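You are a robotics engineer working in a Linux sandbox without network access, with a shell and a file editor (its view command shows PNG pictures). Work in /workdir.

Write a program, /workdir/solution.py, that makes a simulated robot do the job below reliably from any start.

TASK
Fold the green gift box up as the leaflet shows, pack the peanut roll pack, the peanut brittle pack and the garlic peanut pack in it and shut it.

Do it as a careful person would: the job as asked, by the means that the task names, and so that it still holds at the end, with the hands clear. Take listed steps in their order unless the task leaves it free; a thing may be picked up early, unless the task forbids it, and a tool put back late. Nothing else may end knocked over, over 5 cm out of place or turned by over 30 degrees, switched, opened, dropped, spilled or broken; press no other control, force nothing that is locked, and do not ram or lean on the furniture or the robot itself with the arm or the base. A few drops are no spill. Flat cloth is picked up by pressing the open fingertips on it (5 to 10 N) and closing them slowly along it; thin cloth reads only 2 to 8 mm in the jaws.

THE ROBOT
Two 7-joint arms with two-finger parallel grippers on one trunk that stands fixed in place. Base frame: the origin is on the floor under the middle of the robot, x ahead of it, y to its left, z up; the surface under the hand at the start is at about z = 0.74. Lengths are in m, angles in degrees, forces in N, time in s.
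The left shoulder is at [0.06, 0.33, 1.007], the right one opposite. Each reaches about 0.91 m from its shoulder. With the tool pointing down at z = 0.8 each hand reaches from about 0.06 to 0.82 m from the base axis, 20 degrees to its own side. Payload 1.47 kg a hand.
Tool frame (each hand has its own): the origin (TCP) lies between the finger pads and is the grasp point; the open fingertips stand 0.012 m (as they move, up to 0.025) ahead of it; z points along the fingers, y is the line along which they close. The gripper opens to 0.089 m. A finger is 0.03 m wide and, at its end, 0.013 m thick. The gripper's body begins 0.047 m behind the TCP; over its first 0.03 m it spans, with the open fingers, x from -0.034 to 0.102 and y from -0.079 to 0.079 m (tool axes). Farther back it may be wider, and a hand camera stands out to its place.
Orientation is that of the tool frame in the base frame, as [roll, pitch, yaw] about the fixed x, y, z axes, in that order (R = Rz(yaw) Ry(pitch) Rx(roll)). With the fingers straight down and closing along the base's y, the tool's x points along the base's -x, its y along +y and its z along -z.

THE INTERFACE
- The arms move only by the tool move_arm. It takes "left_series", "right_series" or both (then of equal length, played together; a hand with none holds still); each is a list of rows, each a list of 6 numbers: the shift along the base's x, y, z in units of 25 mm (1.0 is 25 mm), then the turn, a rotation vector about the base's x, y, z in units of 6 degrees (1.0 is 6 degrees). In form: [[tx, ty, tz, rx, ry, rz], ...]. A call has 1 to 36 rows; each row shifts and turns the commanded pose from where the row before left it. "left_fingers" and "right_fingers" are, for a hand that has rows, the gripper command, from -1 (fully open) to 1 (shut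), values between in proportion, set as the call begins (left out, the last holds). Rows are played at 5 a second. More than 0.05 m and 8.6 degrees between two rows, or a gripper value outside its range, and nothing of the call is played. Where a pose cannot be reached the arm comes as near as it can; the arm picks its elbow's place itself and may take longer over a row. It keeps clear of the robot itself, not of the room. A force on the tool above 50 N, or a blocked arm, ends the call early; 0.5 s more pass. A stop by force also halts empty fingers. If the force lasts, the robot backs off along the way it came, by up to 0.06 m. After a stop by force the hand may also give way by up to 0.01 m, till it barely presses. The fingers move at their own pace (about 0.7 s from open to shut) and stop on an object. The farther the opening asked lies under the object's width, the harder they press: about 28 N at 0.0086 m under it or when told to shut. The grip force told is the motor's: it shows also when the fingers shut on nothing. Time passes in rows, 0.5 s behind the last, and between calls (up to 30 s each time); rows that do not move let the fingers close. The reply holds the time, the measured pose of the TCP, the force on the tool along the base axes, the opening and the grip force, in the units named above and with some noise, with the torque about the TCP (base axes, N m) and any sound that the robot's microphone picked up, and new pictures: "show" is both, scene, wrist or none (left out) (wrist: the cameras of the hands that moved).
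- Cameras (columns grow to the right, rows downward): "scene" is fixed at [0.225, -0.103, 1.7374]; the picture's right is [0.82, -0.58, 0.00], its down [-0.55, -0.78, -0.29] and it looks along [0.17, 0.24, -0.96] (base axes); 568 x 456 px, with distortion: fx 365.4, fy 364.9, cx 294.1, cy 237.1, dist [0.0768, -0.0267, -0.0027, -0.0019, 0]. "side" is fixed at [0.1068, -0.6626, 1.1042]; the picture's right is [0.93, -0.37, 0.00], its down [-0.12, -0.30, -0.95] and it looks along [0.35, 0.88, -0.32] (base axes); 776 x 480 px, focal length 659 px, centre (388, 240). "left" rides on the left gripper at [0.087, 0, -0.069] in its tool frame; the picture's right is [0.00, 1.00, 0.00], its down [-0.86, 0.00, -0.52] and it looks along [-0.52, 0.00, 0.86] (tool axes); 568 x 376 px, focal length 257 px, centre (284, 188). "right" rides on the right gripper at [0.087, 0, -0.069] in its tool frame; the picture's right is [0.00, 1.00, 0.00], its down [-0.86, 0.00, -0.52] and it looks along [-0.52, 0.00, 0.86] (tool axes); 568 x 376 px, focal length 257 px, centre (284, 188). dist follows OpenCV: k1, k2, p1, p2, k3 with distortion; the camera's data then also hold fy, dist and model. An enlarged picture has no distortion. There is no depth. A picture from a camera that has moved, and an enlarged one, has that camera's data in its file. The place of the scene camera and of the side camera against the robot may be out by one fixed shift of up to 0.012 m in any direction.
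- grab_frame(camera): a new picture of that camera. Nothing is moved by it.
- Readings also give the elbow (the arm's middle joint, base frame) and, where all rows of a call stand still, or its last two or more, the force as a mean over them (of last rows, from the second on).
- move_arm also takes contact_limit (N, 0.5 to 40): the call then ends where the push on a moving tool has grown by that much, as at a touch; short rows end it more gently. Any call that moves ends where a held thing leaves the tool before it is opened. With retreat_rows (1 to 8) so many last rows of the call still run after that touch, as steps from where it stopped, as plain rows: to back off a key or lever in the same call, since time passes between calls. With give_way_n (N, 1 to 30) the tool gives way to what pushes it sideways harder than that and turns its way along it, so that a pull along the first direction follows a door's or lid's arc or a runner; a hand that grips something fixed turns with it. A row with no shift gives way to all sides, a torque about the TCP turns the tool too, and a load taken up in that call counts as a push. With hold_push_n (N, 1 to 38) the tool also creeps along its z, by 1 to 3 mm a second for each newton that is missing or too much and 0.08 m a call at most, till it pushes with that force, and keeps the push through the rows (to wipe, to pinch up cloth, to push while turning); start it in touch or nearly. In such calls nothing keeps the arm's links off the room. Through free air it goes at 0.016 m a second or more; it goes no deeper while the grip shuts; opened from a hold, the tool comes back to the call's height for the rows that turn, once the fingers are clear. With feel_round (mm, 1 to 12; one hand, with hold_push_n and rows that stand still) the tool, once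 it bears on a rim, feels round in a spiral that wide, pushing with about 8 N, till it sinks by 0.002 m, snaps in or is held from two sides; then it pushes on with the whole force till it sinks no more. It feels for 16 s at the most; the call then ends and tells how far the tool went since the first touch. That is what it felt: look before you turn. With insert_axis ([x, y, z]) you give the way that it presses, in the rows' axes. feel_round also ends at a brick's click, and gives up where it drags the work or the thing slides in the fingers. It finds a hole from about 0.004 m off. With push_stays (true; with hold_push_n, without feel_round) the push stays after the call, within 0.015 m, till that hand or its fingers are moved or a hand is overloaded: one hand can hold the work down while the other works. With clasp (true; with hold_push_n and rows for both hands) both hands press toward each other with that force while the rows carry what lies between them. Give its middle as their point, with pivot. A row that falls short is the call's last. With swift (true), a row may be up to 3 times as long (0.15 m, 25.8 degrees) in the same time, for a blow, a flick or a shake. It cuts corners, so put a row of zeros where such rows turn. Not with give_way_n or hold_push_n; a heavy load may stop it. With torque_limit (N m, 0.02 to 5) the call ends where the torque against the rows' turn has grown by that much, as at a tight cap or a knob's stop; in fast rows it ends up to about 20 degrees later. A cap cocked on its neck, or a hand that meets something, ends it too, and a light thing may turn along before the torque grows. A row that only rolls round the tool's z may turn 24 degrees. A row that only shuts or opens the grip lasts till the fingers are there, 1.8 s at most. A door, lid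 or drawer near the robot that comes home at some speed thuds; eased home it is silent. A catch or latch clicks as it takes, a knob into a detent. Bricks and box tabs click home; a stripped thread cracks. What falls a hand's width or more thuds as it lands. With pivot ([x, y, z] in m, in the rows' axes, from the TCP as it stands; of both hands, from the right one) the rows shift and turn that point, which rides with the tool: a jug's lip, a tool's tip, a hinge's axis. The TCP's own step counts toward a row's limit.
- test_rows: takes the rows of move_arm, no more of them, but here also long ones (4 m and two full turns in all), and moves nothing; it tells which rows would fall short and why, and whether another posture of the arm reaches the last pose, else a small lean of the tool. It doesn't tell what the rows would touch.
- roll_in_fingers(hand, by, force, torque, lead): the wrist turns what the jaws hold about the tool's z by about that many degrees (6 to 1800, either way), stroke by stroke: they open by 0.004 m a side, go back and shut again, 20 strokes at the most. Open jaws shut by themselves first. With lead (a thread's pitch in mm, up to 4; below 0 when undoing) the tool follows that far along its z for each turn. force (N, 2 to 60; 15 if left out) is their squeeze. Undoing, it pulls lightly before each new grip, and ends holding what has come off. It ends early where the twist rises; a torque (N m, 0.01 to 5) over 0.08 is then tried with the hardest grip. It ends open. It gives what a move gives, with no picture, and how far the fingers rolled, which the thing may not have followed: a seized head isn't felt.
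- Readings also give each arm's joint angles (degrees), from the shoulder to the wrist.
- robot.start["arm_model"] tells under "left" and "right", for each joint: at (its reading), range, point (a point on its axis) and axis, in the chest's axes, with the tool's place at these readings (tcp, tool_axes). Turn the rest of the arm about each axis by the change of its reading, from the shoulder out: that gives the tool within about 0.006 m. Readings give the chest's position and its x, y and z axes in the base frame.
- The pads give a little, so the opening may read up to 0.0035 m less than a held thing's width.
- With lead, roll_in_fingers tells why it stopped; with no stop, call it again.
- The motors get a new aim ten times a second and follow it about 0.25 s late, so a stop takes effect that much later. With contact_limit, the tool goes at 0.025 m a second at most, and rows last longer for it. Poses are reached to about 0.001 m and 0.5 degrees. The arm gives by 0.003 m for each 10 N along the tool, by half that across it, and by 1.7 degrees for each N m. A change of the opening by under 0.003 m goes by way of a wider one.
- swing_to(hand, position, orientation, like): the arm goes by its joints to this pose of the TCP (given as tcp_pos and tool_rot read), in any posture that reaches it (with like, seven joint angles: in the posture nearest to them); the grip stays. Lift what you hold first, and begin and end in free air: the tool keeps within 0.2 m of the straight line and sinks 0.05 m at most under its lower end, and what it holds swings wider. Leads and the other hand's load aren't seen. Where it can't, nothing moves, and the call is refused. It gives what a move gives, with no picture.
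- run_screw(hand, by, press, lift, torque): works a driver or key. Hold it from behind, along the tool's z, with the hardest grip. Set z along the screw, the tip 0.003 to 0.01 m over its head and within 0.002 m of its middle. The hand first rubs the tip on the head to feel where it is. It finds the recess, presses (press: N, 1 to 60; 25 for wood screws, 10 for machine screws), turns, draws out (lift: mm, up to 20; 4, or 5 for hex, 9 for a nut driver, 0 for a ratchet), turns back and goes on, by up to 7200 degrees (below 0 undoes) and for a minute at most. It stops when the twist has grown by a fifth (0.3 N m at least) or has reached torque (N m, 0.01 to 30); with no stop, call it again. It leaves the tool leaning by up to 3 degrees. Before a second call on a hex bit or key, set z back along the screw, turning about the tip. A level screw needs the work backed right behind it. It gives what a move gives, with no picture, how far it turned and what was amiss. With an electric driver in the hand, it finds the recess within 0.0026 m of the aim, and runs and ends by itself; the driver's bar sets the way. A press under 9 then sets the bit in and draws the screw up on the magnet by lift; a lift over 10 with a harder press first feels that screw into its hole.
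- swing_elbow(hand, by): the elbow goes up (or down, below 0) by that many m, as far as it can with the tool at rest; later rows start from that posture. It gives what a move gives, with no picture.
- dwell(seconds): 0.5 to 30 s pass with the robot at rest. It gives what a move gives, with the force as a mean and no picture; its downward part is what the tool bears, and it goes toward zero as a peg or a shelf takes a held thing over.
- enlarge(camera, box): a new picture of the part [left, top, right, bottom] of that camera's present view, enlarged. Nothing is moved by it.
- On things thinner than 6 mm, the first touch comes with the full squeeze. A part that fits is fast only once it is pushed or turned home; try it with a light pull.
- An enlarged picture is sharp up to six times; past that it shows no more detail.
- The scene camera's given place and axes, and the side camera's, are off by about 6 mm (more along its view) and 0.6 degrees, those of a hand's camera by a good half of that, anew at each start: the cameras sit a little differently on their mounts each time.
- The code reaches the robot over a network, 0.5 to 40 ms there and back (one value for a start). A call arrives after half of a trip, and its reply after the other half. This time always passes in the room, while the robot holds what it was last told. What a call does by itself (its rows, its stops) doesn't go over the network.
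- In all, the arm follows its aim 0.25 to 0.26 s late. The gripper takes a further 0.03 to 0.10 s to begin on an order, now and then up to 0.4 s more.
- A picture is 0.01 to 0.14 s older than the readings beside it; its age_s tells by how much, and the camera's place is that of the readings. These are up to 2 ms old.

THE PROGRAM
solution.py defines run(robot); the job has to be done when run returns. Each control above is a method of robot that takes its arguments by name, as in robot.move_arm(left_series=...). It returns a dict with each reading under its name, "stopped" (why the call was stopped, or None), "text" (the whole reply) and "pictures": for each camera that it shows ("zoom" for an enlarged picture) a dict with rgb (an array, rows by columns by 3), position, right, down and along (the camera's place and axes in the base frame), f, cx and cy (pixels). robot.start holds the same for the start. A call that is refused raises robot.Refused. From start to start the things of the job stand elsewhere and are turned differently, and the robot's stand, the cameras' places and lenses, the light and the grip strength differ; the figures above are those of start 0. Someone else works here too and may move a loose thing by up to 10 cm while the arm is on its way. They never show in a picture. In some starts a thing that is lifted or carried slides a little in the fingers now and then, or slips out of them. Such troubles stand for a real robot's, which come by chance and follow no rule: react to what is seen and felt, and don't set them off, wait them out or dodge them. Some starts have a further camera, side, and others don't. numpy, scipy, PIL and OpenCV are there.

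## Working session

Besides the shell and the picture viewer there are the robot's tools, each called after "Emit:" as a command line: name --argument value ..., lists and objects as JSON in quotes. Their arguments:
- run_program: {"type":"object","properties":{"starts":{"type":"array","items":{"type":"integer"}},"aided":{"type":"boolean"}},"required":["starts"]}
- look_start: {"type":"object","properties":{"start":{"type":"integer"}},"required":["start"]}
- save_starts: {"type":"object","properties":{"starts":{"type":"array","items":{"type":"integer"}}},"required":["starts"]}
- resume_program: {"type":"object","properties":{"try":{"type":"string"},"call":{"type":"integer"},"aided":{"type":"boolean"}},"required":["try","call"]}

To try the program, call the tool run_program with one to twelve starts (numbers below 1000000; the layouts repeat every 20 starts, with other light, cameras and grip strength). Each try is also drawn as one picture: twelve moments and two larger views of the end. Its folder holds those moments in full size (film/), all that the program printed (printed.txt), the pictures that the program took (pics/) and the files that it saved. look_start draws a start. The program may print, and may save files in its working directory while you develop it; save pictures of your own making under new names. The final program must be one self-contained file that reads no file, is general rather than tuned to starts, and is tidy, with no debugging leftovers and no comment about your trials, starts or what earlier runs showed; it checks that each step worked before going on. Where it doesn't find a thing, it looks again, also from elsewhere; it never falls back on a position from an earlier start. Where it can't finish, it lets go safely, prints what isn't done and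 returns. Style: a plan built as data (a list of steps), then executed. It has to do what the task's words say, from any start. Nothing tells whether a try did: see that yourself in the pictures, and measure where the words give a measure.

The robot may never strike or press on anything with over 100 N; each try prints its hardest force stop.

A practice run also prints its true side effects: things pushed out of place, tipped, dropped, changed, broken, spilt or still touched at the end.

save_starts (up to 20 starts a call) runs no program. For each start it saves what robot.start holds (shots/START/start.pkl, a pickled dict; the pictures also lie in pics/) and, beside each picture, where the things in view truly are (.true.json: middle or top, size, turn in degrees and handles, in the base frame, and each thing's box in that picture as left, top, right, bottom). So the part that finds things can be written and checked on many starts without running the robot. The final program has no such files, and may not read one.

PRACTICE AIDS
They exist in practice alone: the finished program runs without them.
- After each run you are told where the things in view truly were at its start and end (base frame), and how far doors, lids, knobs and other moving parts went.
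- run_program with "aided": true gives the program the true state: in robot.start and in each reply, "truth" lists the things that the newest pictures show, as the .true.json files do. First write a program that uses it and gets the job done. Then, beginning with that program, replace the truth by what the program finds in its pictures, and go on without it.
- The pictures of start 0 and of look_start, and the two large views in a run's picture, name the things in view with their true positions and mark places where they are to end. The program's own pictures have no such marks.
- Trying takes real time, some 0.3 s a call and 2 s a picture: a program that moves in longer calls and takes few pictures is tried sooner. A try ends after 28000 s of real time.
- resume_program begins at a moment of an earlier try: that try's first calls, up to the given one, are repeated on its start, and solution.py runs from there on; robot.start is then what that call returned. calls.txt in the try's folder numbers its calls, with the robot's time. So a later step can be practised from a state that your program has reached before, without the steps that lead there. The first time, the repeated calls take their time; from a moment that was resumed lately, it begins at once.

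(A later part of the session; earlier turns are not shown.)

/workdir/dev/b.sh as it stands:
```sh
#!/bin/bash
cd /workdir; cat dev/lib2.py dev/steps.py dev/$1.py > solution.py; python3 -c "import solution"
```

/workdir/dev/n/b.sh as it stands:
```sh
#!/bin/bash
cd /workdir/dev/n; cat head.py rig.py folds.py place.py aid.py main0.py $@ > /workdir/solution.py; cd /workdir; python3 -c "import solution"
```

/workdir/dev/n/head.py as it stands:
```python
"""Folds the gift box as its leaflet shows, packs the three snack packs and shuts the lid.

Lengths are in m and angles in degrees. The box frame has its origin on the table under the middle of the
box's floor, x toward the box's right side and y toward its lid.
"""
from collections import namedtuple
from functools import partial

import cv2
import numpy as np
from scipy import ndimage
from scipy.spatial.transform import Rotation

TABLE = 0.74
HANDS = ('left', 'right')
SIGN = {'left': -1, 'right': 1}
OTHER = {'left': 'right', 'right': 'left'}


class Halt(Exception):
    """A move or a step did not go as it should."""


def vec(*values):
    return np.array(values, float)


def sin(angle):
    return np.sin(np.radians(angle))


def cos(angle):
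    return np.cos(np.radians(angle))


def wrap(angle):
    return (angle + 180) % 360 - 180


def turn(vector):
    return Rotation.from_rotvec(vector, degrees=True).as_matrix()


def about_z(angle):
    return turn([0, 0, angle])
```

```bash
cd /workdir; cat dev/n/folds.py
```

```text
# ---------------------------------------------------------------- holding

LEADING_EDGE = (0.015, 0, 0.0244)
INNER_CORNER = (0, 0.013, 0.02)


def aside(rig, hand):
    """Where a hand waits while the other one works over the box."""
    away = about_z(-rig.frame[2])
    return Pose(away @ vec(-0.03, -0.29 * SIGN[hand], 0.24), 180 - 30 * SIGN[hand] - rig.frame[2])


def press_down(rig, hand, pose, opening, beside=None):
    """Sets the open fingertips on the card and presses it to the table."""
    rig.hover({hand: pose, **(beside or {})}, {hand: opening, **{other: 0 for other in beside or {}}})
    rig.move({hand: shifted(pose, 0, 0, -0.0045)}, step=0.004, rest=2)
    if not 4 < rig.force(hand)[2] < 30:
        raise Halt('the holding hand does not bear on the card')


def hold_floor(rig, hand, beside=None):
    press_down(rig, hand, sided(hand, (0.035, 0.003, 0), tip=between_tips(0.06)), 0.06, beside)


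def hold_flap(rig, beside):
    press_down(rig, 'right', Pose((0.203, 0, 0), 0, (15, 0), (0.015, 0, reach_of_tips(0.07))), 0.07, beside)


def let_up(rig, hand):
    rig.move({hand: shifted(rig.present(hand), 0, 0, 0.012)}, step=0.004, trim=True)
    rig.withdraw(hand)


class Edge(namedtuple('Edge', 'hand crease out length room', defaults=(0.012,))):
    """An edge of the flat card: `length` from its crease in the direction `out`; a finger lands `room` outside it."""

    def pose(self, r, z, lean=-2):
        out = vec(cos(self.out), sin(self.out))
        return Pose((*(self.crease + r * out), z), self.out + 180, lean * out, LEADING_EDGE)

    def inside(self, depth, z=-0.001):
        return self.pose(self.length - depth, z)


FRONT_EDGE = Edge('right', (0.028, -0.0535), -90, 0.0565)
FRONT_FOOT = Edge('right', (0.028, -0.0535), -90, 0.0008, 0.028)
TUCK_EDGE = Edge('left', (0.028, 0.215), 90, 0.0515)
FLAP_FOOT = Edge('right', (0.155, 0), 0, 0.001, 0.066)
FLAP_EDGE = {hand: Edge(hand, (s * 0.155, 0), 90 - s * 90, 0.056) for hand, s in SIGN.items()}
CLASPS = [(TUCK_EDGE, FRONT_EDGE), tuple(FLAP_EDGE.values())] + [
    tuple(Edge(hand, (s * 0.091, y), 90 - s * 90, 0.0495) for hand, s in SIGN.items()) for y in (0.076, -0.076)]


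def clasp(rig, edges, force):
    """Sets a fingertip on the table at each of two opposite edges and squeezes the card between them.

    Returns how deep the fingers are sent and the height at which each of them bears on the table.
    """
    rig.hover({e.hand: e.inside(-e.room, 0) for e in edges}, {e.hand: 0 for e in edges}, over=0.008)
    floor = {e.hand: -0.001 for e in edges}
    for _ in range(3):
        rig.move({e.hand: e.inside(-e.room, floor[e.hand]) for e in edges}, step=0.003, rest=3)
        loose = [hand for hand in floor if rig.force(hand)[2] < 1.0]
        if not loose:
            break
        floor.update({hand: floor[hand] - 0.001 for hand in loose})
    if loose or max(rig.force(hand)[2] for hand in floor) > 14:
        raise Halt('a finger does not stand on the bare table')
    if any(e.room > 0.02 for e in edges):
        rig.move({e.hand: [e.pose(e.length + 0.003 + k * (e.room - 0.003), floor[e.hand] + 0.002, lean)
                           if e.room > 0.02 else e.inside(0, floor[e.hand]) for k, lean in ((0.9, 6), (0.4, 6), (0, 0))]
                  for e in edges}, step=0.005)
    depth = 0.0003 * force
    for _ in range(4):
        rig.move({e.hand: e.inside(depth, floor[e.hand]) for e in edges}, step=0.003, rest=3)
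        felt = np.mean([rig.force(e.hand)[:2] @ vec(cos(e.out), sin(e.out)) for e in edges])
        if felt > force - 1.2:
            return depth, floor
        depth += min(0.003, (force - felt) * 0.00045)
    raise Halt('the card is not between the fingers')


def carry_flat(rig, edges, goal):
    depth, floor = clasp(rig, edges, 9)
    rig.move({e.hand: sliding(rig.frame, goal, e.inside(depth, floor[e.hand])) for e in edges}, step=0.01, spin=3)
    rig.frame = goal
    rig.move({e.hand: [e.inside(-0.002, floor[e.hand]), e.inside(-0.008, 0.003)] for e in edges}, step=0.004)


def front_pinch(box):
    angle = box['front']
    return Pose((0.035, -0.0535 - 0.025 * cos(angle), 0.001 + 0.025 * sin(angle)), 180, (0, angle - 90))


def carry_by_wall(rig, box, goal):
    pose = front_pinch(box)
    above = shifted(pose, *attitude(pose.az, pose.lean)[:, 2] * -0.05)
    rig.hover({'right': above, 'left': aside(rig, 'left')}, {'right': 0.04}, over=0)
    rig.move({'right': pose}, step=0.01)
    rig.grip(right=0)
    rig.move({'right': sliding(rig.frame, goal, pose)}, step=0.01, spin=3)
    rig.frame = goal
    rig.grip(right=0.03)
    rig.move({'right': above}, step=0.012)


def sliding(frame, goal, pose):
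    """The poses, all given in `frame`, that a hand goes through as the box slides with it to `goal`."""
    shift = about_z(-frame[2]) @ vec(goal[0] - frame[0], goal[1] - frame[1], 0)
    path = []
    for k in np.linspace(0, 1, 7)[1:]:
        angle = k * (goal[2] - frame[2])
        axes = about_z(angle)
        path.append(Pose(k * shift + axes @ np.asarray(pose.point, float), pose.az + angle,
                         axes[:2, :2] @ np.asarray(pose.lean, float), pose.tip))
    return path


# ---------------------------------------------------------------- folding

def lift_edge(rig, edge, stop):
    """Bends a flat panel up: friction takes its edge along while the card is squeezed against the other hand."""
    depth, floor = clasp(rig, (edge, stop), 14)

    def arc(angles, radius):
        return [edge.pose(radius * cos(a), radius * sin(a) + floor[edge.hand]) for a in angles]

    rig.move({edge.hand: arc((5, 10, 20, 30), edge.length - depth)}, step=0.006)
    rig.move({edge.hand: arc((40, 50, 60), edge.length - min(depth, 0.0045)),
              stop.hand: stop.inside(depth / 2, floor[stop.hand])}, step=0.004)
    rig.move({edge.hand: arc([45], edge.length) + arc([30], edge.length + 0.004) + arc([18], edge.length + 0.009),
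              stop.hand: stop.inside(0, floor[stop.hand])}, step=0.006)


def push_over(rig, edge, top):
    """Pushes a panel that already stands off the table on to the angle `top`, so that it stays up."""
    length, low = edge.length, edge.length - 0.014
    path = [edge.pose(length * cos(a), min(length * sin(a) - 0.013, low), 6) for a in (30, 45, 60, 75)]
    path += [edge.pose(low * cos(a) + 0.001 * sin(a), low * sin(a) - 0.001 * cos(a), 0)
             for a in (90, 105, 120, 135, 147, 158) if a <= top]
    rig.move({edge.hand: path}, step=0.006)
    rig.move({edge.hand: path[-2:3:-1] + [edge.pose(0.036, 0.042, 0)]}, step=0.01)


def fold_up(rig, edge, stop, angle, top):
    if angle < 15:
        lift_edge(rig, edge, stop)
    else:
        rig.hover({edge.hand: edge.pose(edge.length + 0.009, 0.012, 0), stop.hand: stop.inside(-stop.room, 0)},
                  dict.fromkeys(HANDS, 0), over=0.002)
        rig.move({stop.hand: stop.inside(0)}, step=0.004)
    if top:
        push_over(rig, edge, top)
    rig.move({edge.hand: shifted(rig.present(edge.hand), 0.01 * cos(edge.out), 0.01 * sin(edge.out), 0.01),
              stop.hand: stop.inside(-stop.room, 0.003)}, step=0.008)


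def raise_front(job):
    fold_up(job.rig, FRONT_EDGE, TUCK_EDGE, job.box['front'], 158)
    job.box['front'] = 76


def raise_tuck(job):
    """Stands the tuck flap up as a handle for the lid and the back wall."""
    fold_up(job.rig, TUCK_EDGE, FRONT_FOOT, job.box['tuck'], 120)
    job.box['tuck'] = 58


def swing_back(job):
    rig, start = job.rig, job.box['back']

    def handle(angle):
        return Pose((-0.045, 0.0535 + 0.162 * cos(angle), 0.001 + 0.162 * sin(angle)), 0,
                    (0, -max(0, angle - 117)), (0, 0, 0.0364))

    rig.hover({'left': handle(start), 'right': aside(rig, 'right')}, {'left': FULL_OPENING}, over=0.04)
    rig.move({'left': handle(start)}, step=0.015)
    rig.grip(left=0)
    hold_flap(rig, None)
    rig.move({'left': [handle(a) for a in (10, 20, 30, 45, 60, 75, 90, 105, 120, 130, 142) if a > start]}, step=0.012)
    rig.move({'left': [handle(a) for a in (130, 120, 105, 90, 78)]}, step=0.015)
    rig.grip(left=0.07)
    rig.withdraw('left', height=0.25)
    let_up(rig, 'right')
    job.box.update(back=64, tuck=7)


def press_back(job):
    """Takes the back wall far past upright from behind, so that it stays up."""
    rig, start = job.rig, job.box['back'] - 8

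    def behind(radius, angle):
        return touching((-0.04, 0.0535 + radius * cos(angle), 0.001 + radius * sin(angle)),
                        (0, sin(angle), -cos(angle)), 90, (-12, 0))

    first = shifted(behind(0.19, start), 0, 0.025, 0)
    hold_flap(rig, {'left': at_height(first, 0.25)})
    high = [behind(0.19, a) for a in (45, 65, 80, 95, 110, 122) if a > start] + [behind(0.14, 125), behind(0.09, 128)]
    rig.move({'left': [first] + high + [behind(0.047, 130)]}, step=0.015)
    rig.move({'left': [behind(0.047, a) for a in (140, 150, 158)]}, step=0.005)
    rig.move({'left': [behind(0.047, 145), behind(0.047, 130)] + high[:-7:-1] + [behind(0.19, 66),
                      at_height(behind(0.19, 64), 0.25)]}, step=0.02)
    let_up(rig, 'right')
    job.box['back'] = 76


def ear_pose(hand, end, wall, angle):
    """The finger against the ear of the back (end = 1) or front (end = -1) wall."""
    s = SIGN[hand]
    along, inward = vec(0, end * cos(wall), sin(wall)), vec(0, -end * sin(wall), cos(wall))
    point = vec(s * 0.091, end * 0.0535, 0) + 0.008 * along + 0.037 * (cos(angle) * vec(s, 0, 0) + sin(angle) * inward)
    point[2] = 0.0105 + 0.002 * sin(angle)
    lean = end * np.interp(angle, [30, 100, 130], [15, 0, -10 if end > 0 else 0])
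    return touching(point, sin(angle) * vec(s, 0, 0) - cos(angle) * inward, -90, (s * 45, lean))


def fold_ears(job, hand):
    rig, s = job.rig, SIGN[hand]
    hold_floor(rig, OTHER[hand], {hand: sided(hand, (0.22, 0, 0.13), lean=(30, 0))})
    for end, wall in ((1, 'back'), (-1, 'front')):
        name = f'{hand} {wall} ear'
        if job.box[name] >= EAR_IN:
            continue
        pose = partial(ear_pose, hand, end, job.box[wall] + 4)
        rig.move({hand: [shifted(pose(0), s * 0.08, end * 0.02, 0.09), shifted(pose(0), s * 0.06, end * 0.02, 0.01)]},
                 trim=True)
        rig.move({hand: [shifted(pose(0), 0.01 * s, end * 0.02, 0.002)]
                  + [pose(a) for a in (0, 15, 30, 45, 60, 80, 100, 115, 130, 140, 150)]}, step=0.01)
        rig.move({hand: [pose(a) for a in (135, 120, 100, 80, 60)] + [shifted(pose(60), s * 0.06, 0, 0.07)]}, step=0.015)
        job.box[name] = 73
    let_up(rig, OTHER[hand])


def nudge_walls(job):
    """Pushes the front and back wall up again where folding the rest has tipped them outward."""
    rig = job.rig
    hold_floor(rig, 'left', {'right': Pose((0.2, -0.05, 0.17), -90, (25, 0))})
    for end, wall, lean in ((-1, 'front', (30, -20)), (1, 'back', (45, 25))):
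        if job.box[wall] < WALL_UP:
            outside = Pose((0.065, end * 0.115, 0.043), -90, lean)
            way = [Pose((0.21, end * 0.12, 0.15), -90, lean), Pose((0.17, end * 0.125, 0.07), -90, lean), outside]
            rig.move({'right': way})
            rig.move({'right': touching((0.065, end * 0.053, 0.04), (0, end, 0), -90, lean)}, step=0.01)
            rig.move({'right': way[::-1]})
            job.box[wall] = 75
    let_up(rig, 'left')


def lift_flap(job, hand):
    """Bends the inner wall of a side up, so that a finger fits under it."""
    stop = FLAP_EDGE['left'] if hand == 'right' else FLAP_FOOT
    fold_up(job.rig, FLAP_EDGE[hand], stop, 0, None)
    job.box[hand + ' inner'] = 25
    if hand == 'left':
        job.box['right inner'] = 45


def side_pose(hand, angle, radius=0.082):
    lean = np.interp(angle, [40, 60, 75, 100], [25, 20, 20, 10])
    return sided(hand, (0.0933 + radius * cos(angle), 0, 0.001 + radius * sin(angle)), -90, (lean, -8), INNER_CORNER)


def raise_side(job, hand):
    rig = job.rig
    outside = sided(hand, (0.222, 0, 0.015), -90, (25, 0), INNER_CORNER)
    hold_floor(rig, OTHER[hand], {hand: shifted(outside, 0, 0, 0.02)})
    rig.move({hand: [outside, shifted(outside, -0.024 * SIGN[hand], 0, 0), side_pose(hand, 15, 0.092),
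                     side_pose(hand, 27, 0.086), side_pose(hand, 40, 0.086)]}, step=0.006)
    rig.move({hand: [side_pose(hand, a) for a in (60, 75, 90, 100, 75, 55, 40)]
              + [shifted(side_pose(hand, 40), 0.03 * SIGN[hand], 0, 0.01)]}, step=0.008)
    let_up(rig, OTHER[hand])
    job.box.update({hand + ' outer': 45, hand + ' inner': max(32, job.box[hand + ' inner'])})


def on_ears(opening, x, z):
    return Pose((x, 0, z), 180, (0, 0), between_tips(opening))


def roll_side(job, hand):
    """Stands the outer wall up, rolls the inner wall over the ears and presses its tabs home with the palm."""
    rig, s = job.rig, SIGN[hand]
    ready = shifted(side_pose(hand, 35), 0.03 * s, 0, 0)
    if hand == 'right':
        rig.hover({'left': on_ears(FULL_OPENING, -0.098, 0.058), hand: ready}, {'left': FULL_OPENING, hand: 0})
        rig.move({'left': on_ears(FULL_OPENING, -0.098, 0.0545)}, step=0.003, rest=2)
        if rig.force('left')[2] < 3:
            raise Halt('the fingers do not bear on the ears')
    else:
        wall = Pose((0.091, -0.012, 0.03), -90, (0, -12))
        rig.hover({'right': wall, hand: ready}, {'right': 0.035, hand: 0}, over=0.04)
        rig.move({'right': wall}, step=0.012)
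        rig.grip(right=0.002)
    rig.move({hand: [side_pose(hand, a) for a in (35, 55, 75, 90, 100)]}, step=0.008)
    if hand == 'right':
        # The fingers on the far ears drag them inward, and with them the front and back wall upright.
        rig.move({'left': on_ears(FULL_OPENING, -0.092, 0.0545)}, step=0.003)
        for opening, z in ((0.081, 0.054), (0.073, 0.0532), (0.065, 0.0522), (0.057, 0.0512)):
            rig.move({'left': on_ears(opening, -0.092, z)}, grip={'left': opening})
    job.peek('upright')
    inner_tip = (0, 0.0265, reach_of_tips(0.045))
    rig.move({hand: [sided(hand, (x, y, z), -90, lean, inner_tip) for x, y, z, lean in (
        (0.068, 0, 0.08, (5, -8)), (0.06, 0.01, 0.074, (5, -20)), (0.055, 0.025, 0.068, (3, -32)),
        (0.052, 0.028, 0.052, (0, -40)), (0.05, 0.028, 0.038, (0, -40)), (0.049, 0.028, 0.03, (0, -40)))]},
        step=0.005, spin=4, grip={hand: 0.045})
    job.peek('over')
    for opening in (0.03, 0.02, 0.0075):
        rig.move({hand: sided(hand, (0.095, 0.028, 0.028), -90, (0, -40), (0, -opening / 2, reach_of_tips(opening)))},
                 step=0.003, grip={hand: opening}, rest=1)
    job.peek('pinched')
    heard, height = rig.clicks, 0.011

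    def astride(z):
        return sided(hand, (0.0912, 0.028, z), -90, (0, -40))

    rig.move({hand: astride(height)}, step=0.002)
    rig.grip(**{hand: 0.0044})
    while rig.clicks < heard + 2 and height > -0.012:
        spare = 44 - np.linalg.norm(rig.force(hand))
        job.peek('press')
        if spare < 2:
            break
        height -= min(0.008, spare * 0.0003)
        rig.move({hand: astride(height)}, step=0.002, rest=2)
    job.locked[hand] = rig.clicks > heard
    job.peek('pressed')
    rig.move({hand: astride(0.024)}, step=0.004, trim=True)
    rig.grip(**{hand: 0.025})
    rig.move({hand: sided(hand, (0.091, -0.01, 0.085), -90, (0, -35))}, step=0.012)
    if hand == 'right':
        let_up(rig, 'left')
    else:
        rig.grip(right=0.03)
        rig.withdraw('right')
    if job.locked[hand]:
        job.box.update({'front': 85, 'back': 85, hand + ' outer': 90, hand + ' top': 90, hand + ' inner': 90,
                        hand + ' front ear': 90, hand + ' back ear': 90})


# ---------------------------------------------------------------- packing

PACK_SIZE = (0.084, 0.04, 0.02)
PACK_LEAN = 15
GRIP_ABOVE_FOOT = 0.007
# where along the box each pack goes down, and where it is set
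SEATS = {'roll': (-0.048, -0.05), 'brittle': (0.01, -0.005), 'garlic': (0.0495, 0.0495)}


def pack_grip(centre, az):
    return Pose((centre[0], centre[1], centre[2] - PACK_SIZE[2] / 2 + GRIP_ABOVE_FOOT), az,
                (PACK_LEAN * cos(az), PACK_LEAN * sin(az)), between_tips(0.04))


def stow_pack(job, name):
    rig, box_frame = job.rig, job.rig.frame
    rig.move({'left': aside(rig, 'left')})
    rig.frame = WORLD
    centre, yaw = job.find_pack(name)
    pose = min((pack_grip(centre, yaw + k) for k in (0, 180)), key=lambda p: strain('right', p, np.array([WORLD]))[0])
    rig.hover({'right': pose}, {'right': 0.06}, over=0.03)
    rig.move({'right': pose}, step=0.008)
    rig.grip(right=0.03)
    if not 0.034 < rig.opening('right') < 0.046:
        raise Halt(f'the {name} pack is not between the fingers')
    rig.move({'right': [shifted(pose, 0, 0, 0.03), at_height(pose, 0.13)]}, step=0.015, rest=4)
    job.peek('lifted')
    rig.frame = box_frame
    down, seat = (pack_grip((x, 0.003, 0.0015 + PACK_SIZE[2] / 2), -90) for x in SEATS[name])
    rig.move({'right': [shifted(down, 0.1, -0.04, 0.13), shifted(down, 0, -0.01, 0.1), shifted(down, 0, 0, 0.07)]},
             step=0.025, spin=6, trim=True)
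    job.peek('above')
    rig.move({'right': shifted(down, 0, 0, 0.003)}, step=0.008)
    rig.move({'right': [shifted(seat, 0, 0, 0.002), seat]}, step=0.004, rest=2)
    job.peek('seated')
    rig.grip(right=0.045)
    rig.move({'right': shifted(seat, 0, -0.008, 0.07)}, step=0.01)
    job.stowed.add(name)


# ---------------------------------------------------------------- shutting

LID_LENGTH, TUCK_LENGTH = 0.1046, 0.0515


def lid_crease(box):
    return vec(0, 0.0535 + 0.057 * cos(box['back']), 0.001 + 0.057 * sin(box['back']))


def fold_wing(job, hand):
    """One hand holds the lid upright from above while the other takes a wing far past square."""
    rig, s, holder = job.rig, SIGN[hand], OTHER[hand]
    crease = lid_crease(job.box)

    def wing(angle):
        point = crease + vec(s * (0.085 + 0.037 * cos(angle)), -0.037 * sin(angle), 0.06)
        return touching(point, (s * sin(angle), cos(angle), 0), -90,
                        (s * 45, np.interp(angle, [20, 100, 150], [15, -10, -30])))

    grip = sided(holder, crease + vec(0.03, 0, 0.094), 180)
    ready = shifted(wing(0), s * 0.06, 0.03, 0.01)
    rig.hover({holder: shifted(grip, 0, 0.012, 0.065), hand: ready}, {holder: 0.08, hand: 0}, height=0.25, over=0.005)
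    rig.move({holder: shifted(grip, 0, 0.006, 0.005)}, step=0.012)
    rig.move({holder: grip}, step=0.004, grip={holder: 0.03})
    rig.grip(**{holder: 0})
    rig.move({hand: [shifted(wing(0), s * 0.005, 0.02, 0)] + [wing(a) for a in (0, 20, 40, 60, 80, 100, 115, 130, 140, 150)]},
             step=0.008)
    job.peek('wing')
    rig.move({hand: [wing(a) for a in (135, 120, 100, 80, 60)] + [shifted(wing(60), s * 0.06, -0.01, 0.03)]}, step=0.015)
    rig.grip(**{holder: 0.05})
    rig.withdraw(holder, height=0.25)
    job.box[hand + ' wing'] = 74


def fold_tuck(job):
    """Starts the fold with the flap in the jaws, then presses on its edge, always toward the lid's own crease."""
    rig = job.rig
    crease = lid_crease(job.box) + vec(0.01, 0, LID_LENGTH)

    def held(angle, r=0.022):
        return Pose(crease + r * vec(0, -sin(angle), cos(angle)), 180, (0, -angle))

    if job.box['tuck'] < 22:
        rig.hover({'right': shifted(held(0), 0, 0.01, 0.04), 'left': aside(rig, 'left')}, {'right': 0.07},
                  height=0.25, over=0.005)
        rig.move({'right': shifted(held(0), 0, 0.005, 0)}, step=0.012)
        rig.move({'right': held(0)}, step=0.004, grip={'right': 0.03})
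        rig.grip(right=0)
        rig.move({'right': [held(a) for a in (20, 40, 55, 70)]}, spin=5)
        job.peek('tuck turned')
        rig.move({'right': [held(a) for a in (55, 40)]}, spin=5)
        rig.grip(right=0.04)
        rig.move({'right': held(35, 0.09)}, step=0.015)
        job.box['tuck'] = 35
        return
    start = job.box['tuck']

    def pressing(angle, gap=0.0):
        lean = np.interp(angle, [30, 90, 130], [10, 20, 30])
        point = crease + (TUCK_LENGTH + 0.0005) * vec(0, -sin(angle), cos(angle)) + gap * vec(0, -sin(lean), cos(lean))
        return Pose(point, -90, (0, -lean), (-0.004, 0, 0.0244))

    rig.hover({'right': pressing(start, 0.012), 'left': aside(rig, 'left')}, {'right': 0}, height=0.25, over=0.005)
    for angles in ((start, 50, 60, 70), (80, 90, 100), (110, 120, 130)):
        rig.move({'right': [pressing(a) for a in angles if a >= start]}, step=0.005)
        job.peek('tuck press')
    rig.move({'right': [pressing(a) for a in (115, 100, 85, 70)] + [pressing(60, 0.03)]}, step=0.01)
    job.box['tuck'] = 70


def shut_lid(job):
    rig = job.rig
    crease = lid_crease(job.box)

    def on_lid(angle, radius=0.08):
        return touching(crease + vec(-0.04, -radius * cos(angle), radius * sin(angle)), (0, sin(angle), cos(angle)),
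                        -90, (-20, 0))

    def on_tuck(angle, fold, r=0.038):
        point = crease + LID_LENGTH * vec(0, -cos(angle), sin(angle)) + r * vec(0, -cos(angle - fold), sin(angle - fold))
        return touching(point + vec(0.04, 0, 0), (0, sin(angle - fold), cos(angle - fold)), -90, (20, -15))

    def guide(y, z):
        return Pose((0.04, y, z), -90, (20, -12), (-0.015, 0, 0.0244))

    rig.hover({'left': shifted(on_lid(100), 0, 0.012, 0), 'right': Pose((0.06, -0.11, 0.03), -90, (20, -35))},
              dict.fromkeys(HANDS, 0), height=0.23)
    rig.move({'right': touching((0.06, -0.0535 - 0.02 * cos(job.box['front']), 0.02), (0, -1, 0), -90, (20, -35))}, step=0.01)
    for angles in ((100, 90, 80, 70), (62, 55), (48, 42)):
        rig.move({'left': [on_lid(a) for a in angles]}, step=0.006)
        job.peek('lid')
    rig.move({'right': [Pose((0.06, -0.11, 0.04), -90, (20, -30)), guide(-0.095, 0.075)]}, step=0.015)
    rig.move({'left': on_lid(36), 'right': guide(-0.07, 0.07)}, step=0.005)
    job.peek('guide')
    rig.move({'left': on_lid(33), 'right': guide(-0.047, 0.068)}, step=0.004)
    job.peek('guide')
    rig.move({'left': [on_lid(a) for a in (26, 18)]}, step=0.004)
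    job.peek('tuck in')
    rig.move({'right': [guide(-0.08, 0.075), guide(-0.1, 0.13)]}, step=0.012)
    for angles in ((12, 6), (0,), (-3,), (-6,)):
        rig.move({'left': [on_lid(a) for a in angles]}, step=0.004, rest=2)
        job.peek('home')
    rig.move({'left': shifted(on_lid(0), 0, 0, 0.03)}, step=0.004)
    job.box.update({'lid': 90, 'tuck': 88, 'left wing': 88, 'right wing': 88})
```

```bash
cd /workdir; cat dev/n/place.py dev/n/aid.py dev/n/main0.py dev/n/model.py
```

```text
# ---------------------------------------------------------------- where the box lies for each part of the job

SHOULDER = {hand: vec(0.06, -0.33 * s, 1.007 - TABLE) for hand, s in SIGN.items()}
MAP_ORIGIN, MAP_CELL, MAP_SHAPE = vec(0.1, -0.6), 0.005, (170, 270)
PLACES = np.array([(x, y, yaw) for x in np.arange(0.34, 0.585, 0.01) for y in np.arange(-0.04, 0.385, 0.01)
                   for yaw in np.arange(-120, 1, 5.0)])

# poses: the hands' most awkward poses; rim: points (x, y, room) that need that much bare table around them
Stage = namedtuple('Stage', 'poses rim yaw')


def both(*arguments):
    return [(hand, sided(hand, *arguments)) for hand in HANDS]


def rim_of(right_half, room=0.012):
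    return [(s * x, y, room) for x, y in right_half for s in (-1, 1)]


SIDES_RIM = rim_of([(0.211, -0.049), (0.211, 0), (0.211, 0.049), (0.155, -0.054), (0.155, 0.054)])
BLANK_RIM = SIDES_RIM + rim_of([(0.03, -0.11), (0.1, -0.11), (0.14, -0.093), (0.14, 0.093), (0.135, 0.155),
                                (0.135, 0.192), (0.075, 0.26), (0.025, 0.2665)])
WALLS_RIM = SIDES_RIM + rim_of([(0.03, -0.06), (0.14, -0.065), (0.14, 0.065), (0.135, 0.1), (0.04, 0.11)])
BOX_RIM = rim_of([(0.03, -0.055), (0.094, -0.055), (0.094, 0), (0.094, 0.055), (0.03, 0.055)])
WALLS_STAGE = Stage(
    [('right', FRONT_EDGE.inside(-0.012)), ('right', FRONT_EDGE.pose(-0.04, 0.02)), ('left', TUCK_EDGE.inside(-0.012)),
     ('right', Pose((0.19, 0, 0), 0, (15, 0))), ('left', Pose((-0.045, -0.07, 0.11), 0, (0, -25))),
     ('left', Pose((-0.04, 0.03, 0.03), 90, (-12, 0)))],
    BLANK_RIM + [(0.028, -0.137, 0.025), (0.028, 0.293, 0.04)], -55)
SIDES_STAGE = Stage(
    both((0.238, 0, 0), 180) + both((0.035, 0, 0)) + both((0.19, 0.09, 0.02), -90, (45, 15))
    + both((0.091, 0.028, 0.02), -90, (0, -40)) + [('left', Pose((-0.098, 0, 0.055), 180))],
    WALLS_RIM + rim_of([(0.238, 0)], 0.025) + rim_of([(0.15, 0.1), (0.05, 0.12)], 0.03), -90)
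LID_STAGE = Stage(
    both((0.03, 0.06, 0.15), 180) + both((0.15, 0.09, 0.12), -90, (45, 15)) + both((0.04, -0.04, 0.07), -90, (20, -12))
    + [('right', Pose((-0.05, 0, 0.01), -90, (0, -15))), ('right', Pose((0.01, 0.04, 0.17), 180, (0, -70)))],
    rim_of([(0.094, -0.055), (0.094, 0.055), (0, -0.06)], 0.03) + rim_of([(0.14, 0.13), (0.05, 0.13)], 0.02), -85)


def placed(frames, point):
    c, s = cos(frames[:, 2]), sin(frames[:, 2])
    return np.stack([frames[:, 0] + c * point[0] - s * point[1], frames[:, 1] + s * point[0] + c * point[1]], axis=1)


def excess(amount, scale):
    return (np.maximum(amount, 0) / scale) ** 2


def strain(hand, pose, frames):
    """How hard the pose is for the arm, for each place of the box."""
    up = -attitude(pose.az, pose.lean)[:, 2]
    wrist = np.asarray(pose.point) + 0.271 * up
    arm = np.c_[placed(frames, wrist), np.full(len(frames), wrist[2])] - SHOULDER[hand]
    along = np.c_[placed(frames * (0, 0, 1), up), np.full(len(frames), up[2])]
    rise = np.sum(arm * along, axis=1)
    length = np.linalg.norm(arm, axis=1)
    stretch = np.hypot(np.sqrt(length ** 2 - rise ** 2) - 0.076, rise)
    az = MIDDLE_AZ[hand] + wrap(pose.az + frames[:, 2] - MIDDLE_AZ[hand])
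    roll = az - np.degrees(np.arctan2(arm[:, 1], arm[:, 0]))
    roll = roll if hand == 'left' else -360 - roll
    return (excess(stretch - 0.55, 0.04) + excess(stretch - 0.615, 0.004) + excess(0.38 - length, 0.04)
            + excess(0.29 - length, 0.008) + excess(np.abs(roll + 18) - 158, 6))


def crowding(room, rim, frames):
    """How far the points of the rim lack room on the table, for each place of the box."""
    total = np.zeros(len(frames))
    for x, y, needed in rim:
        cells = ((placed(frames, (x, y)) - MAP_ORIGIN) / MAP_CELL).T
        total += excess(needed - ndimage.map_coordinates(room, cells, order=1, mode='nearest'), 0.004)
    return total


def stage_cost(room, stage, frames):
    return (sum(strain(hand, pose, frames) for hand, pose in stage.poses) + crowding(room, stage.rim, frames)
            + ((frames[:, 2] - stage.yaw) / 25) ** 2)


def best_carry(room, stage, frame, box):
    """The best way to a better place for the stage, as (edges to clasp or None, goal); None if it is good as it is."""
    here = np.array([frame])
    cost = stage_cost(room, stage, PLACES)
    now = stage_cost(room, stage, here)[0]
    keep = np.argsort(cost)[:np.count_nonzero(cost < now - 2.5)]
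    if not len(keep):
        return None
    goals, cost = PLACES[keep], cost[keep]
    flat = box['front'] < 30
    rim = BLANK_RIM if box['back'] < 30 else BOX_RIM if box['left outer'] > 80 else WALLS_RIM
    tight = crowding(room, rim, here)[0]
    for k in (0.25, 0.5, 0.75):
        cost = cost + np.maximum(crowding(room, rim, here + k * (goals - here)) - tight, 0)
    best = None
    for edges in CLASPS if flat else [None]:
        poses = [(e.hand, e.inside(-e.room)) for e in edges] if flat else [('right', front_pinch(box))]
        feet = [(*pose.point[:2], 0.012) for _, pose in poses] if flat else []

        def effort(frames):
            return 0.5 * sum(strain(hand, pose, frames) for hand, pose in poses) + crowding(room, feet, frames)

        total = cost + effort(goals) + effort(here)[0]
        i = np.argmin(total)
        if best is None or total[i] < best[0]:
            best = (total[i], edges, tuple(goals[i]))
    return best[1:] if best[0] < now else None


# ---- development only: truth in place of sight
import os, pickle, time
EDGE=[.255,.20,.24,.18,.305,.295,.26,.19,.35,.355,.205,.23,.21,.205,.235,.235,.255,.25,.295,.255]
BOARD=[.01,-.04,-.05,-.13,-.23,-.15,-.09,.06,-.17,-.17,-.14,-.23,-.04,-.24,-.01,-.21,-.13,-.04,-.14,.05]
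START=int(os.getcwd().split('start')[-1]) if 'start' in os.getcwd() else 0
np.set_printoptions(precision=3,suppress=True,linewidth=200)
def tname(n):
    n=n.replace('green gift box ','')
    return {'front wall':'front','back wall':'back','tuck flap':'tuck'}.get(n,n.replace(' outer wall',' outer').replace(' inner wall',' inner').replace(' wall top',' top').replace('lid wing','wing').replace('lid ','') if n!='lid' else n)
def short(k): return ''.join(w[0] for w in k.split()).upper() if ' ' in k else k
PIV={'back':(0,.0535),'front':(0,-.0535),'left outer':(-.0933,0),'right outer':(.0933,0)}
def truth_state(T,frame):
    ang={k:t['now'] for k,t in T.items() if 'now' in t}
    A,B=[],[]
    if 'green gift box' in T: A.append((0,0)); B.append(T['green gift box']['centre'][:2])
    for k,p in PIV.items():
        if k in T: A.append(p); B.append(T[k]['pivot'][:2])
    if not A: return None,ang
    A=np.array(A);B=np.array(B);a=A-A.mean(0);b=B-B.mean(0)
    yaw=np.degrees(np.arctan2((a[:,0]*b[:,1]-a[:,1]*b[:,0]).sum(),(a*b).sum())) if len(A)>2 else T['green gift box']['yaw'] if 'green gift box' in T else frame[2]
    if 'green gift box' in T: y2=T['green gift box']['yaw']; yaw=y2+np.clip(wrap(yaw-y2),-.5,.5) if abs(wrap(yaw-y2))<20 else yaw
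    c=B.mean(0)-about_z(yaw)[:2,:2]@A.mean(0)
    return (c[0],c[1],yaw),ang
class Counted:
    def __init__(s,r): s._r=r; s.n=0; s.start=r.start; s.Refused=r.Refused; s.T={}; s.shots=[]; s.last=r.start; s.note(r.start)
    def note(s,r):
        for t in r.get('truth') or []: s.T[tname(t['name'])]=t
    def __getattr__(s,k):
        f=getattr(s._r,k)
        def call(**kw):
            s.n+=1; r=f(**kw); s.note(r)
            if k in('move_arm','swing_to'):
                s.last=r
                extra=[l for l in r['text'].split('\n') if not l.startswith(('clock','left_','right_','chest','left joints','right joints','truth')) and 'as much as was asked' not in l and 'stops so far' not in l and 'force on the tool changed' not in l and 'mean' not in l]
                if extra: print('   !!',s.n,' | '.join(extra)[:200])
            return r
        return call
def zoom(job,P,half):
    R=job.rig.robot; c=job.scene; d=np.array(P)-c['position']; z=d@c['along']
    u=c['cx']+c['f']*(d@c['right'])/z; v=c['cy']+c['f']*(d@c['down'])/z; k=c['f']*half/z; H,W=c['rgb'].shape[:2]
    return R.enlarge(camera='scene',box=[int(max(0,u-k*W/H)),int(max(0,v-k)),int(min(W,u+k*W/H)),int(min(H,v+k))])['pictures']['zoom']
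def report(job,tag):
    R=job.rig.robot; fr,ang=truth_state(R.T,job.rig.frame); f0=job.rig.frame; off=''
    if fr and 'green gift box' in R.T:
        d=about_z(-f0[2])@vec(fr[0]-f0[0],fr[1]-f0[1],0)*1000; b=R.T['green gift box']
        off='off %.1f %.1f yaw %.1f'%(d[0],d[1],wrap(fr[2]-f0[2]))+(' z %.0f tilt %s'%((b['centre'][2]-.741)*1000,b.get('tilt')) if b.get('tilt') or b['centre'][2]>.7415 else '')
    print(' >',R.n,tag,' '.join('%s=%.0f'%(short(k),v) for k,v in sorted(ang.items()) if abs(v)>2.5),'|',off,'| F',*(np.round(job.rig.force(h)).astype(int) for h in HANDS))
    return fr,ang
PEEK=None
def peek(job,tag):
    if PEEK is not None and not any(tag.startswith(p) for p in PEEK): return
    R=job.rig.robot; R.T={}; f=job.rig.frame
    if tag in('lifted','above','seated'):
        p=R.grab_frame(camera='right')['pictures']['right']; keep(job,tag,[p])
        print(' >',R.n,tag,np.round(job.rig.force('right'),1),job.rig.opening('right'),[(k.split()[-2],t['centre'],t['yaw'],t['tilt']) for k,t in R.T.items() if k.endswith('pack')]); return
    p=zoom(job,(f[0]+.02,f[1],TABLE+.07),.15); cv2.imwrite('p%03d_%s.jpg'%(R.n,tag.replace(' ','_')),p['rgb'][...,::-1]); report(job,tag)
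def keep(job,tag,pics):
    R=job.rig.robot
    pickle.dump(dict(pics=pics,truth=dict(R.T),frame=job.rig.frame,box=dict(job.box),tools={h:job.rig.tool(h) for h in HANDS},open={h:job.rig.opening(h) for h in HANDS}),open('k%03d_%s.pkl'%(R.n,tag.replace(' ','_')),'wb'))
EAR_IN, WALL_UP = 62, 72
HINGES = ['front', 'back', 'lid', 'tuck'] + [f'{h} {p}' for h in HANDS for p in ('front ear', 'back ear', 'outer', 'top', 'inner', 'wing')]
Step = namedtuple('Step', 'name act done tries', defaults=(3,))


class Job:
    def __init__(self, robot):
        self.rig = Rig(robot)
        self.box = dict.fromkeys(HINGES, 0.0)
        self.locked = dict.fromkeys(HANDS, False)
        self.stowed = set()
        self.room = None
        self.scene = robot.start['pictures'].get('scene')

    peek = peek

    def survey(self):
        rig = self.rig; R = rig.robot
        for hand, y in (('left', 0.32), ('right', -0.04)):
            rig.swing(hand, Pose((0.39, y, 0.3), 180 - 12 * SIGN[hand], (-8, 0)))
        R.T = {}
        keep(self, 'survey1', [R.grab_frame(camera=c)['pictures'][c] for c in (*HANDS, 'scene')])
        rig.move({hand: Pose((0.47, y, 0.25), 0) for hand, y in (('left', 0.32), ('right', -0.04))}, trim=True)
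        keep(self, 'survey2', [R.grab_frame(camera=c)['pictures'][c] for c in (*HANDS, 'scene')])
        self.true_room()
        rig.frame = truth_state(R.T, WORLD)[0]

    def true_room(self):
        t = self.rig.robot.T['snack tray']; tray = (*t['centre'][:2], t['yaw']); s = START % 20
        X,Y=np.meshgrid(MAP_ORIGIN[0]+MAP_CELL*np.arange(MAP_SHAPE[0]),MAP_ORIGIN[1]+MAP_CELL*np.arange(MAP_SHAPE[1]),indexing='ij')
        e=EDGE[s]; free=(X>e)&(X<e+.465)&~((X>e+.42)&(Y<BOARD[s]))
        u=(X-tray[0])*cos(tray[2])+(Y-tray[1])*sin(tray[2]); v=-(X-tray[0])*sin(tray[2])+(Y-tray[1])*cos(tray[2])
        free&=~((abs(u)<.065)&(abs(v)<.135))
        self.room=(ndimage.distance_transform_edt(free)-ndimage.distance_transform_edt(~free))*MAP_CELL

    def look(self, tag):
        rig = self.rig; R = rig.robot
        frame = rig.frame
        rig.withdraw(*HANDS)
        rig.frame = WORLD
        x, y = np.clip(frame[0] - 0.1, 0.36, 0.44), np.clip(frame[1], 0.04, 0.17)
        poses = {hand: Pose((x, y - 0.17 * s, 0.27), 180 - 12 * s, (-8, -14 * s)) for hand, s in SIGN.items()}
        rig.move(poses, step=0.04, trim=True, exact=False)
        for hand in HANDS:
            if rig.cramped(hand):
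                print('   reset', hand, np.round(rig.reply[hand + '_joint angles']))
                rig.swing(hand, poses[hand])
        rig.frame = frame
        R.T = {}
        pics = [R.grab_frame(camera=c)['pictures'][c] for c in HANDS]
        pics.append(zoom(self, (frame[0] + .03, frame[1], TABLE + .03), .22))
        keep(self, tag, pics)
        fr, ang = report(self, tag)
        if fr: rig.frame = fr
        self.box.update({k: v for k, v in ang.items() if k in self.box})

    def find_pack(self, name):
        rig = self.rig; R = rig.robot
        rig.move({'right': Pose((0.42, -0.2, 0.22), -190)}, step=0.04, trim=True)
        R.T = {}
        keep(self, 'tray', [R.grab_frame(camera='right')['pictures']['right']])
        if not any(name in k for k in R.T): R.grab_frame(camera='scene')
        t = [t for k, t in R.T.items() if name in k and k.endswith('pack')][0]
        return vec(*t['centre']) - vec(0, 0, TABLE), t['yaw']

    def carry_for(self, stage):
        return best_carry(self.room, stage, self.rig.frame, self.box)


def place(job, stage):
    edges, goal = job.carry_for(stage)
    print('   carry', None if edges is None else CLASPS.index(edges), np.round(goal, 3))
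    if edges is None:
        carry_by_wall(job.rig, job.box, goal)
    else:
        carry_flat(job.rig, edges, goal)


def placing(name, stage):
    return Step(name, partial(place, stage=stage), lambda job: job.carry_for(stage) is None)


PLAN = [
    placing('place A', WALLS_STAGE),
    Step('front', raise_front, lambda job: job.box['front'] > 70),
    Step('tuck up', raise_tuck, lambda job: job.box['tuck'] > 40 or job.box['back'] > 35),
    Step('swing', swing_back, lambda job: job.box['back'] > 35),
    Step('back', press_back, lambda job: job.box['back'] > 70),
    placing('place B', SIDES_STAGE),
    *[Step(f'{hand} ears', partial(fold_ears, hand=hand), lambda job, hand=hand: min(job.box[f'{hand} front ear'], job.box[f'{hand} back ear']) >= EAR_IN) for hand in HANDS],
    *[Step(f'{hand} flap', partial(lift_flap, hand=hand), lambda job, hand=hand: job.box[f'{hand} inner'] > 16) for hand in HANDS[::-1]],
    *[Step(f'{hand} side', partial(raise_side, hand=hand), lambda job, hand=hand: job.box[f'{hand} outer'] > 30) for hand in HANDS],
    Step('nudge', nudge_walls, lambda job: min(job.box['front'], job.box['back']) >= WALL_UP - 1, 2),
    *[Step(f'{hand} roll', partial(roll_side, hand=hand), lambda job, hand=hand: job.locked[hand], 2) for hand in HANDS[::-1]],
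    placing('place C', LID_STAGE),
    *[Step(f'{name}', partial(stow_pack, name=name), lambda job, name=name: name in job.stowed, 2) for name in SEATS],
    *[Step(f'{hand} wing', partial(fold_wing, hand=hand), lambda job, hand=hand: job.box[f'{hand} wing'] > 62, 2) for hand in HANDS[::-1]],
    Step('tuck', fold_tuck, lambda job: job.box['tuck'] > 60),
    Step('shut', shut_lid, lambda job: job.box['lid'] > 80, 1),
]
FIRST = None


def run(robot):
    job = Job(Counted(robot)); rig = job.rig; R = rig.robot
    names = [s.name for s in PLAN]
    if FIRST is None:
        job.survey()
    else:
        job.scene = R.grab_frame(camera='scene')['pictures']['scene']
        for c in HANDS: R.grab_frame(camera=c)
        job.true_room(); rig.frame = truth_state(R.T, WORLD)[0]; job.box.update(RESUME); job.look('resume')
    for step in PLAN[names.index(FIRST) if FIRST else 0:]:
        for attempt in range(step.tries):
            if step.done(job):
                break
            try:
                step.act(job)
            except Halt as halt:
                print('  HALT', step.name, halt, *(np.round(rig.measured(h) * 1000) for h in HANDS), *(np.round(rig.force(h)) for h in HANDS), *(np.round(rig.reply[h + '_joint angles']) for h in HANDS))
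                peek(job, 'halt')
                if max(rig.reply[h + '_finger_force'] for h in HANDS) > 5: rig.grip(left=0.03, right=0.03)
                if rig.frame == WORLD: rig.frame = job.frame
            job.look(step.name); job.frame = rig.frame
        else:
            if not step.done(job) and not step.name.startswith(('place', 'nudge')):
                print('GIVE UP', step.name, R.n); return
    print('END', R.n, rig.reply['clock'])
def _mirror(p):
    return [(-x, y) for x, y in p[::-1]]


def _whole(right):
    return right + _mirror(right)


def _side(sign, name):
    ear = [(91, 55.5), (137, 55.5), (140.5, 59.5), (140.5, 92.8), (115, 106.7), (91, 109)]
    parts = {
        'front ear': ('front', (91, 0), (0, -1), [(x, -y) for x, y in ear]),
        'back ear': ('back', (91, 0), (0, -1), ear),
        'outer': ('base', (93.3, 0), (0, -1), [(93.3, -54), (150.3, -54), (150.3, 54), (93.3, 54)]),
        'top': (name + ' outer', (150.3, 0), (0, -1), [(150.3, -52), (155.1, -52), (155.1, 52), (150.3, 52)]),
        'inner': (name + ' top', (155.1, 0), (0, -1), [(155.1, -51.5), (211.3, -49), (211.3, 49), (155.1, 51.5)]),
        'wing': ('lid', (85, 0), (0, -1), [(85, 112), (105, 121), (122, 135), (135, 155), (135, 192), (85, 208)]),
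    }
    return {name + ' ' + k: (up, (sign * at[0], 0), (0, sign * axis[1]), [(sign * x, y) for x, y in p])
            for k, (up, at, axis, p) in parts.items()}


# name: (parent, point of the crease, direction of the crease, outline), in mm on the flat blank
PANELS = {
    'base': (None, (0, 0), (1, 0), _whole([(93.3, -53.5), (93.3, 53.5)])),
    'front': ('base', (0, -53.5), (-1, 0), _whole([(0, -100), (8, -103), (12, -110), (91, -110), (91, -53.5)])),
    'back': ('base', (0, 53.5), (1, 0), _whole([(91, 53.5), (91, 110.4)])),
    'lid': ('back', (0, 110.4), (1, 0), _whole([(85, 110.4), (85, 215)])),
    'tuck': ('lid', (0, 215), (1, 0), _whole([(81, 215), (81, 245), (75, 260), (60, 266.5)])),
    **_side(1, 'right'), **_side(-1, 'left'),
}
```

```bash
cd /workdir; dev/n/b.sh; ls runs | tail -5
```

```text
038_start5
039_start25
040_start25
041_start25
042_start25
```

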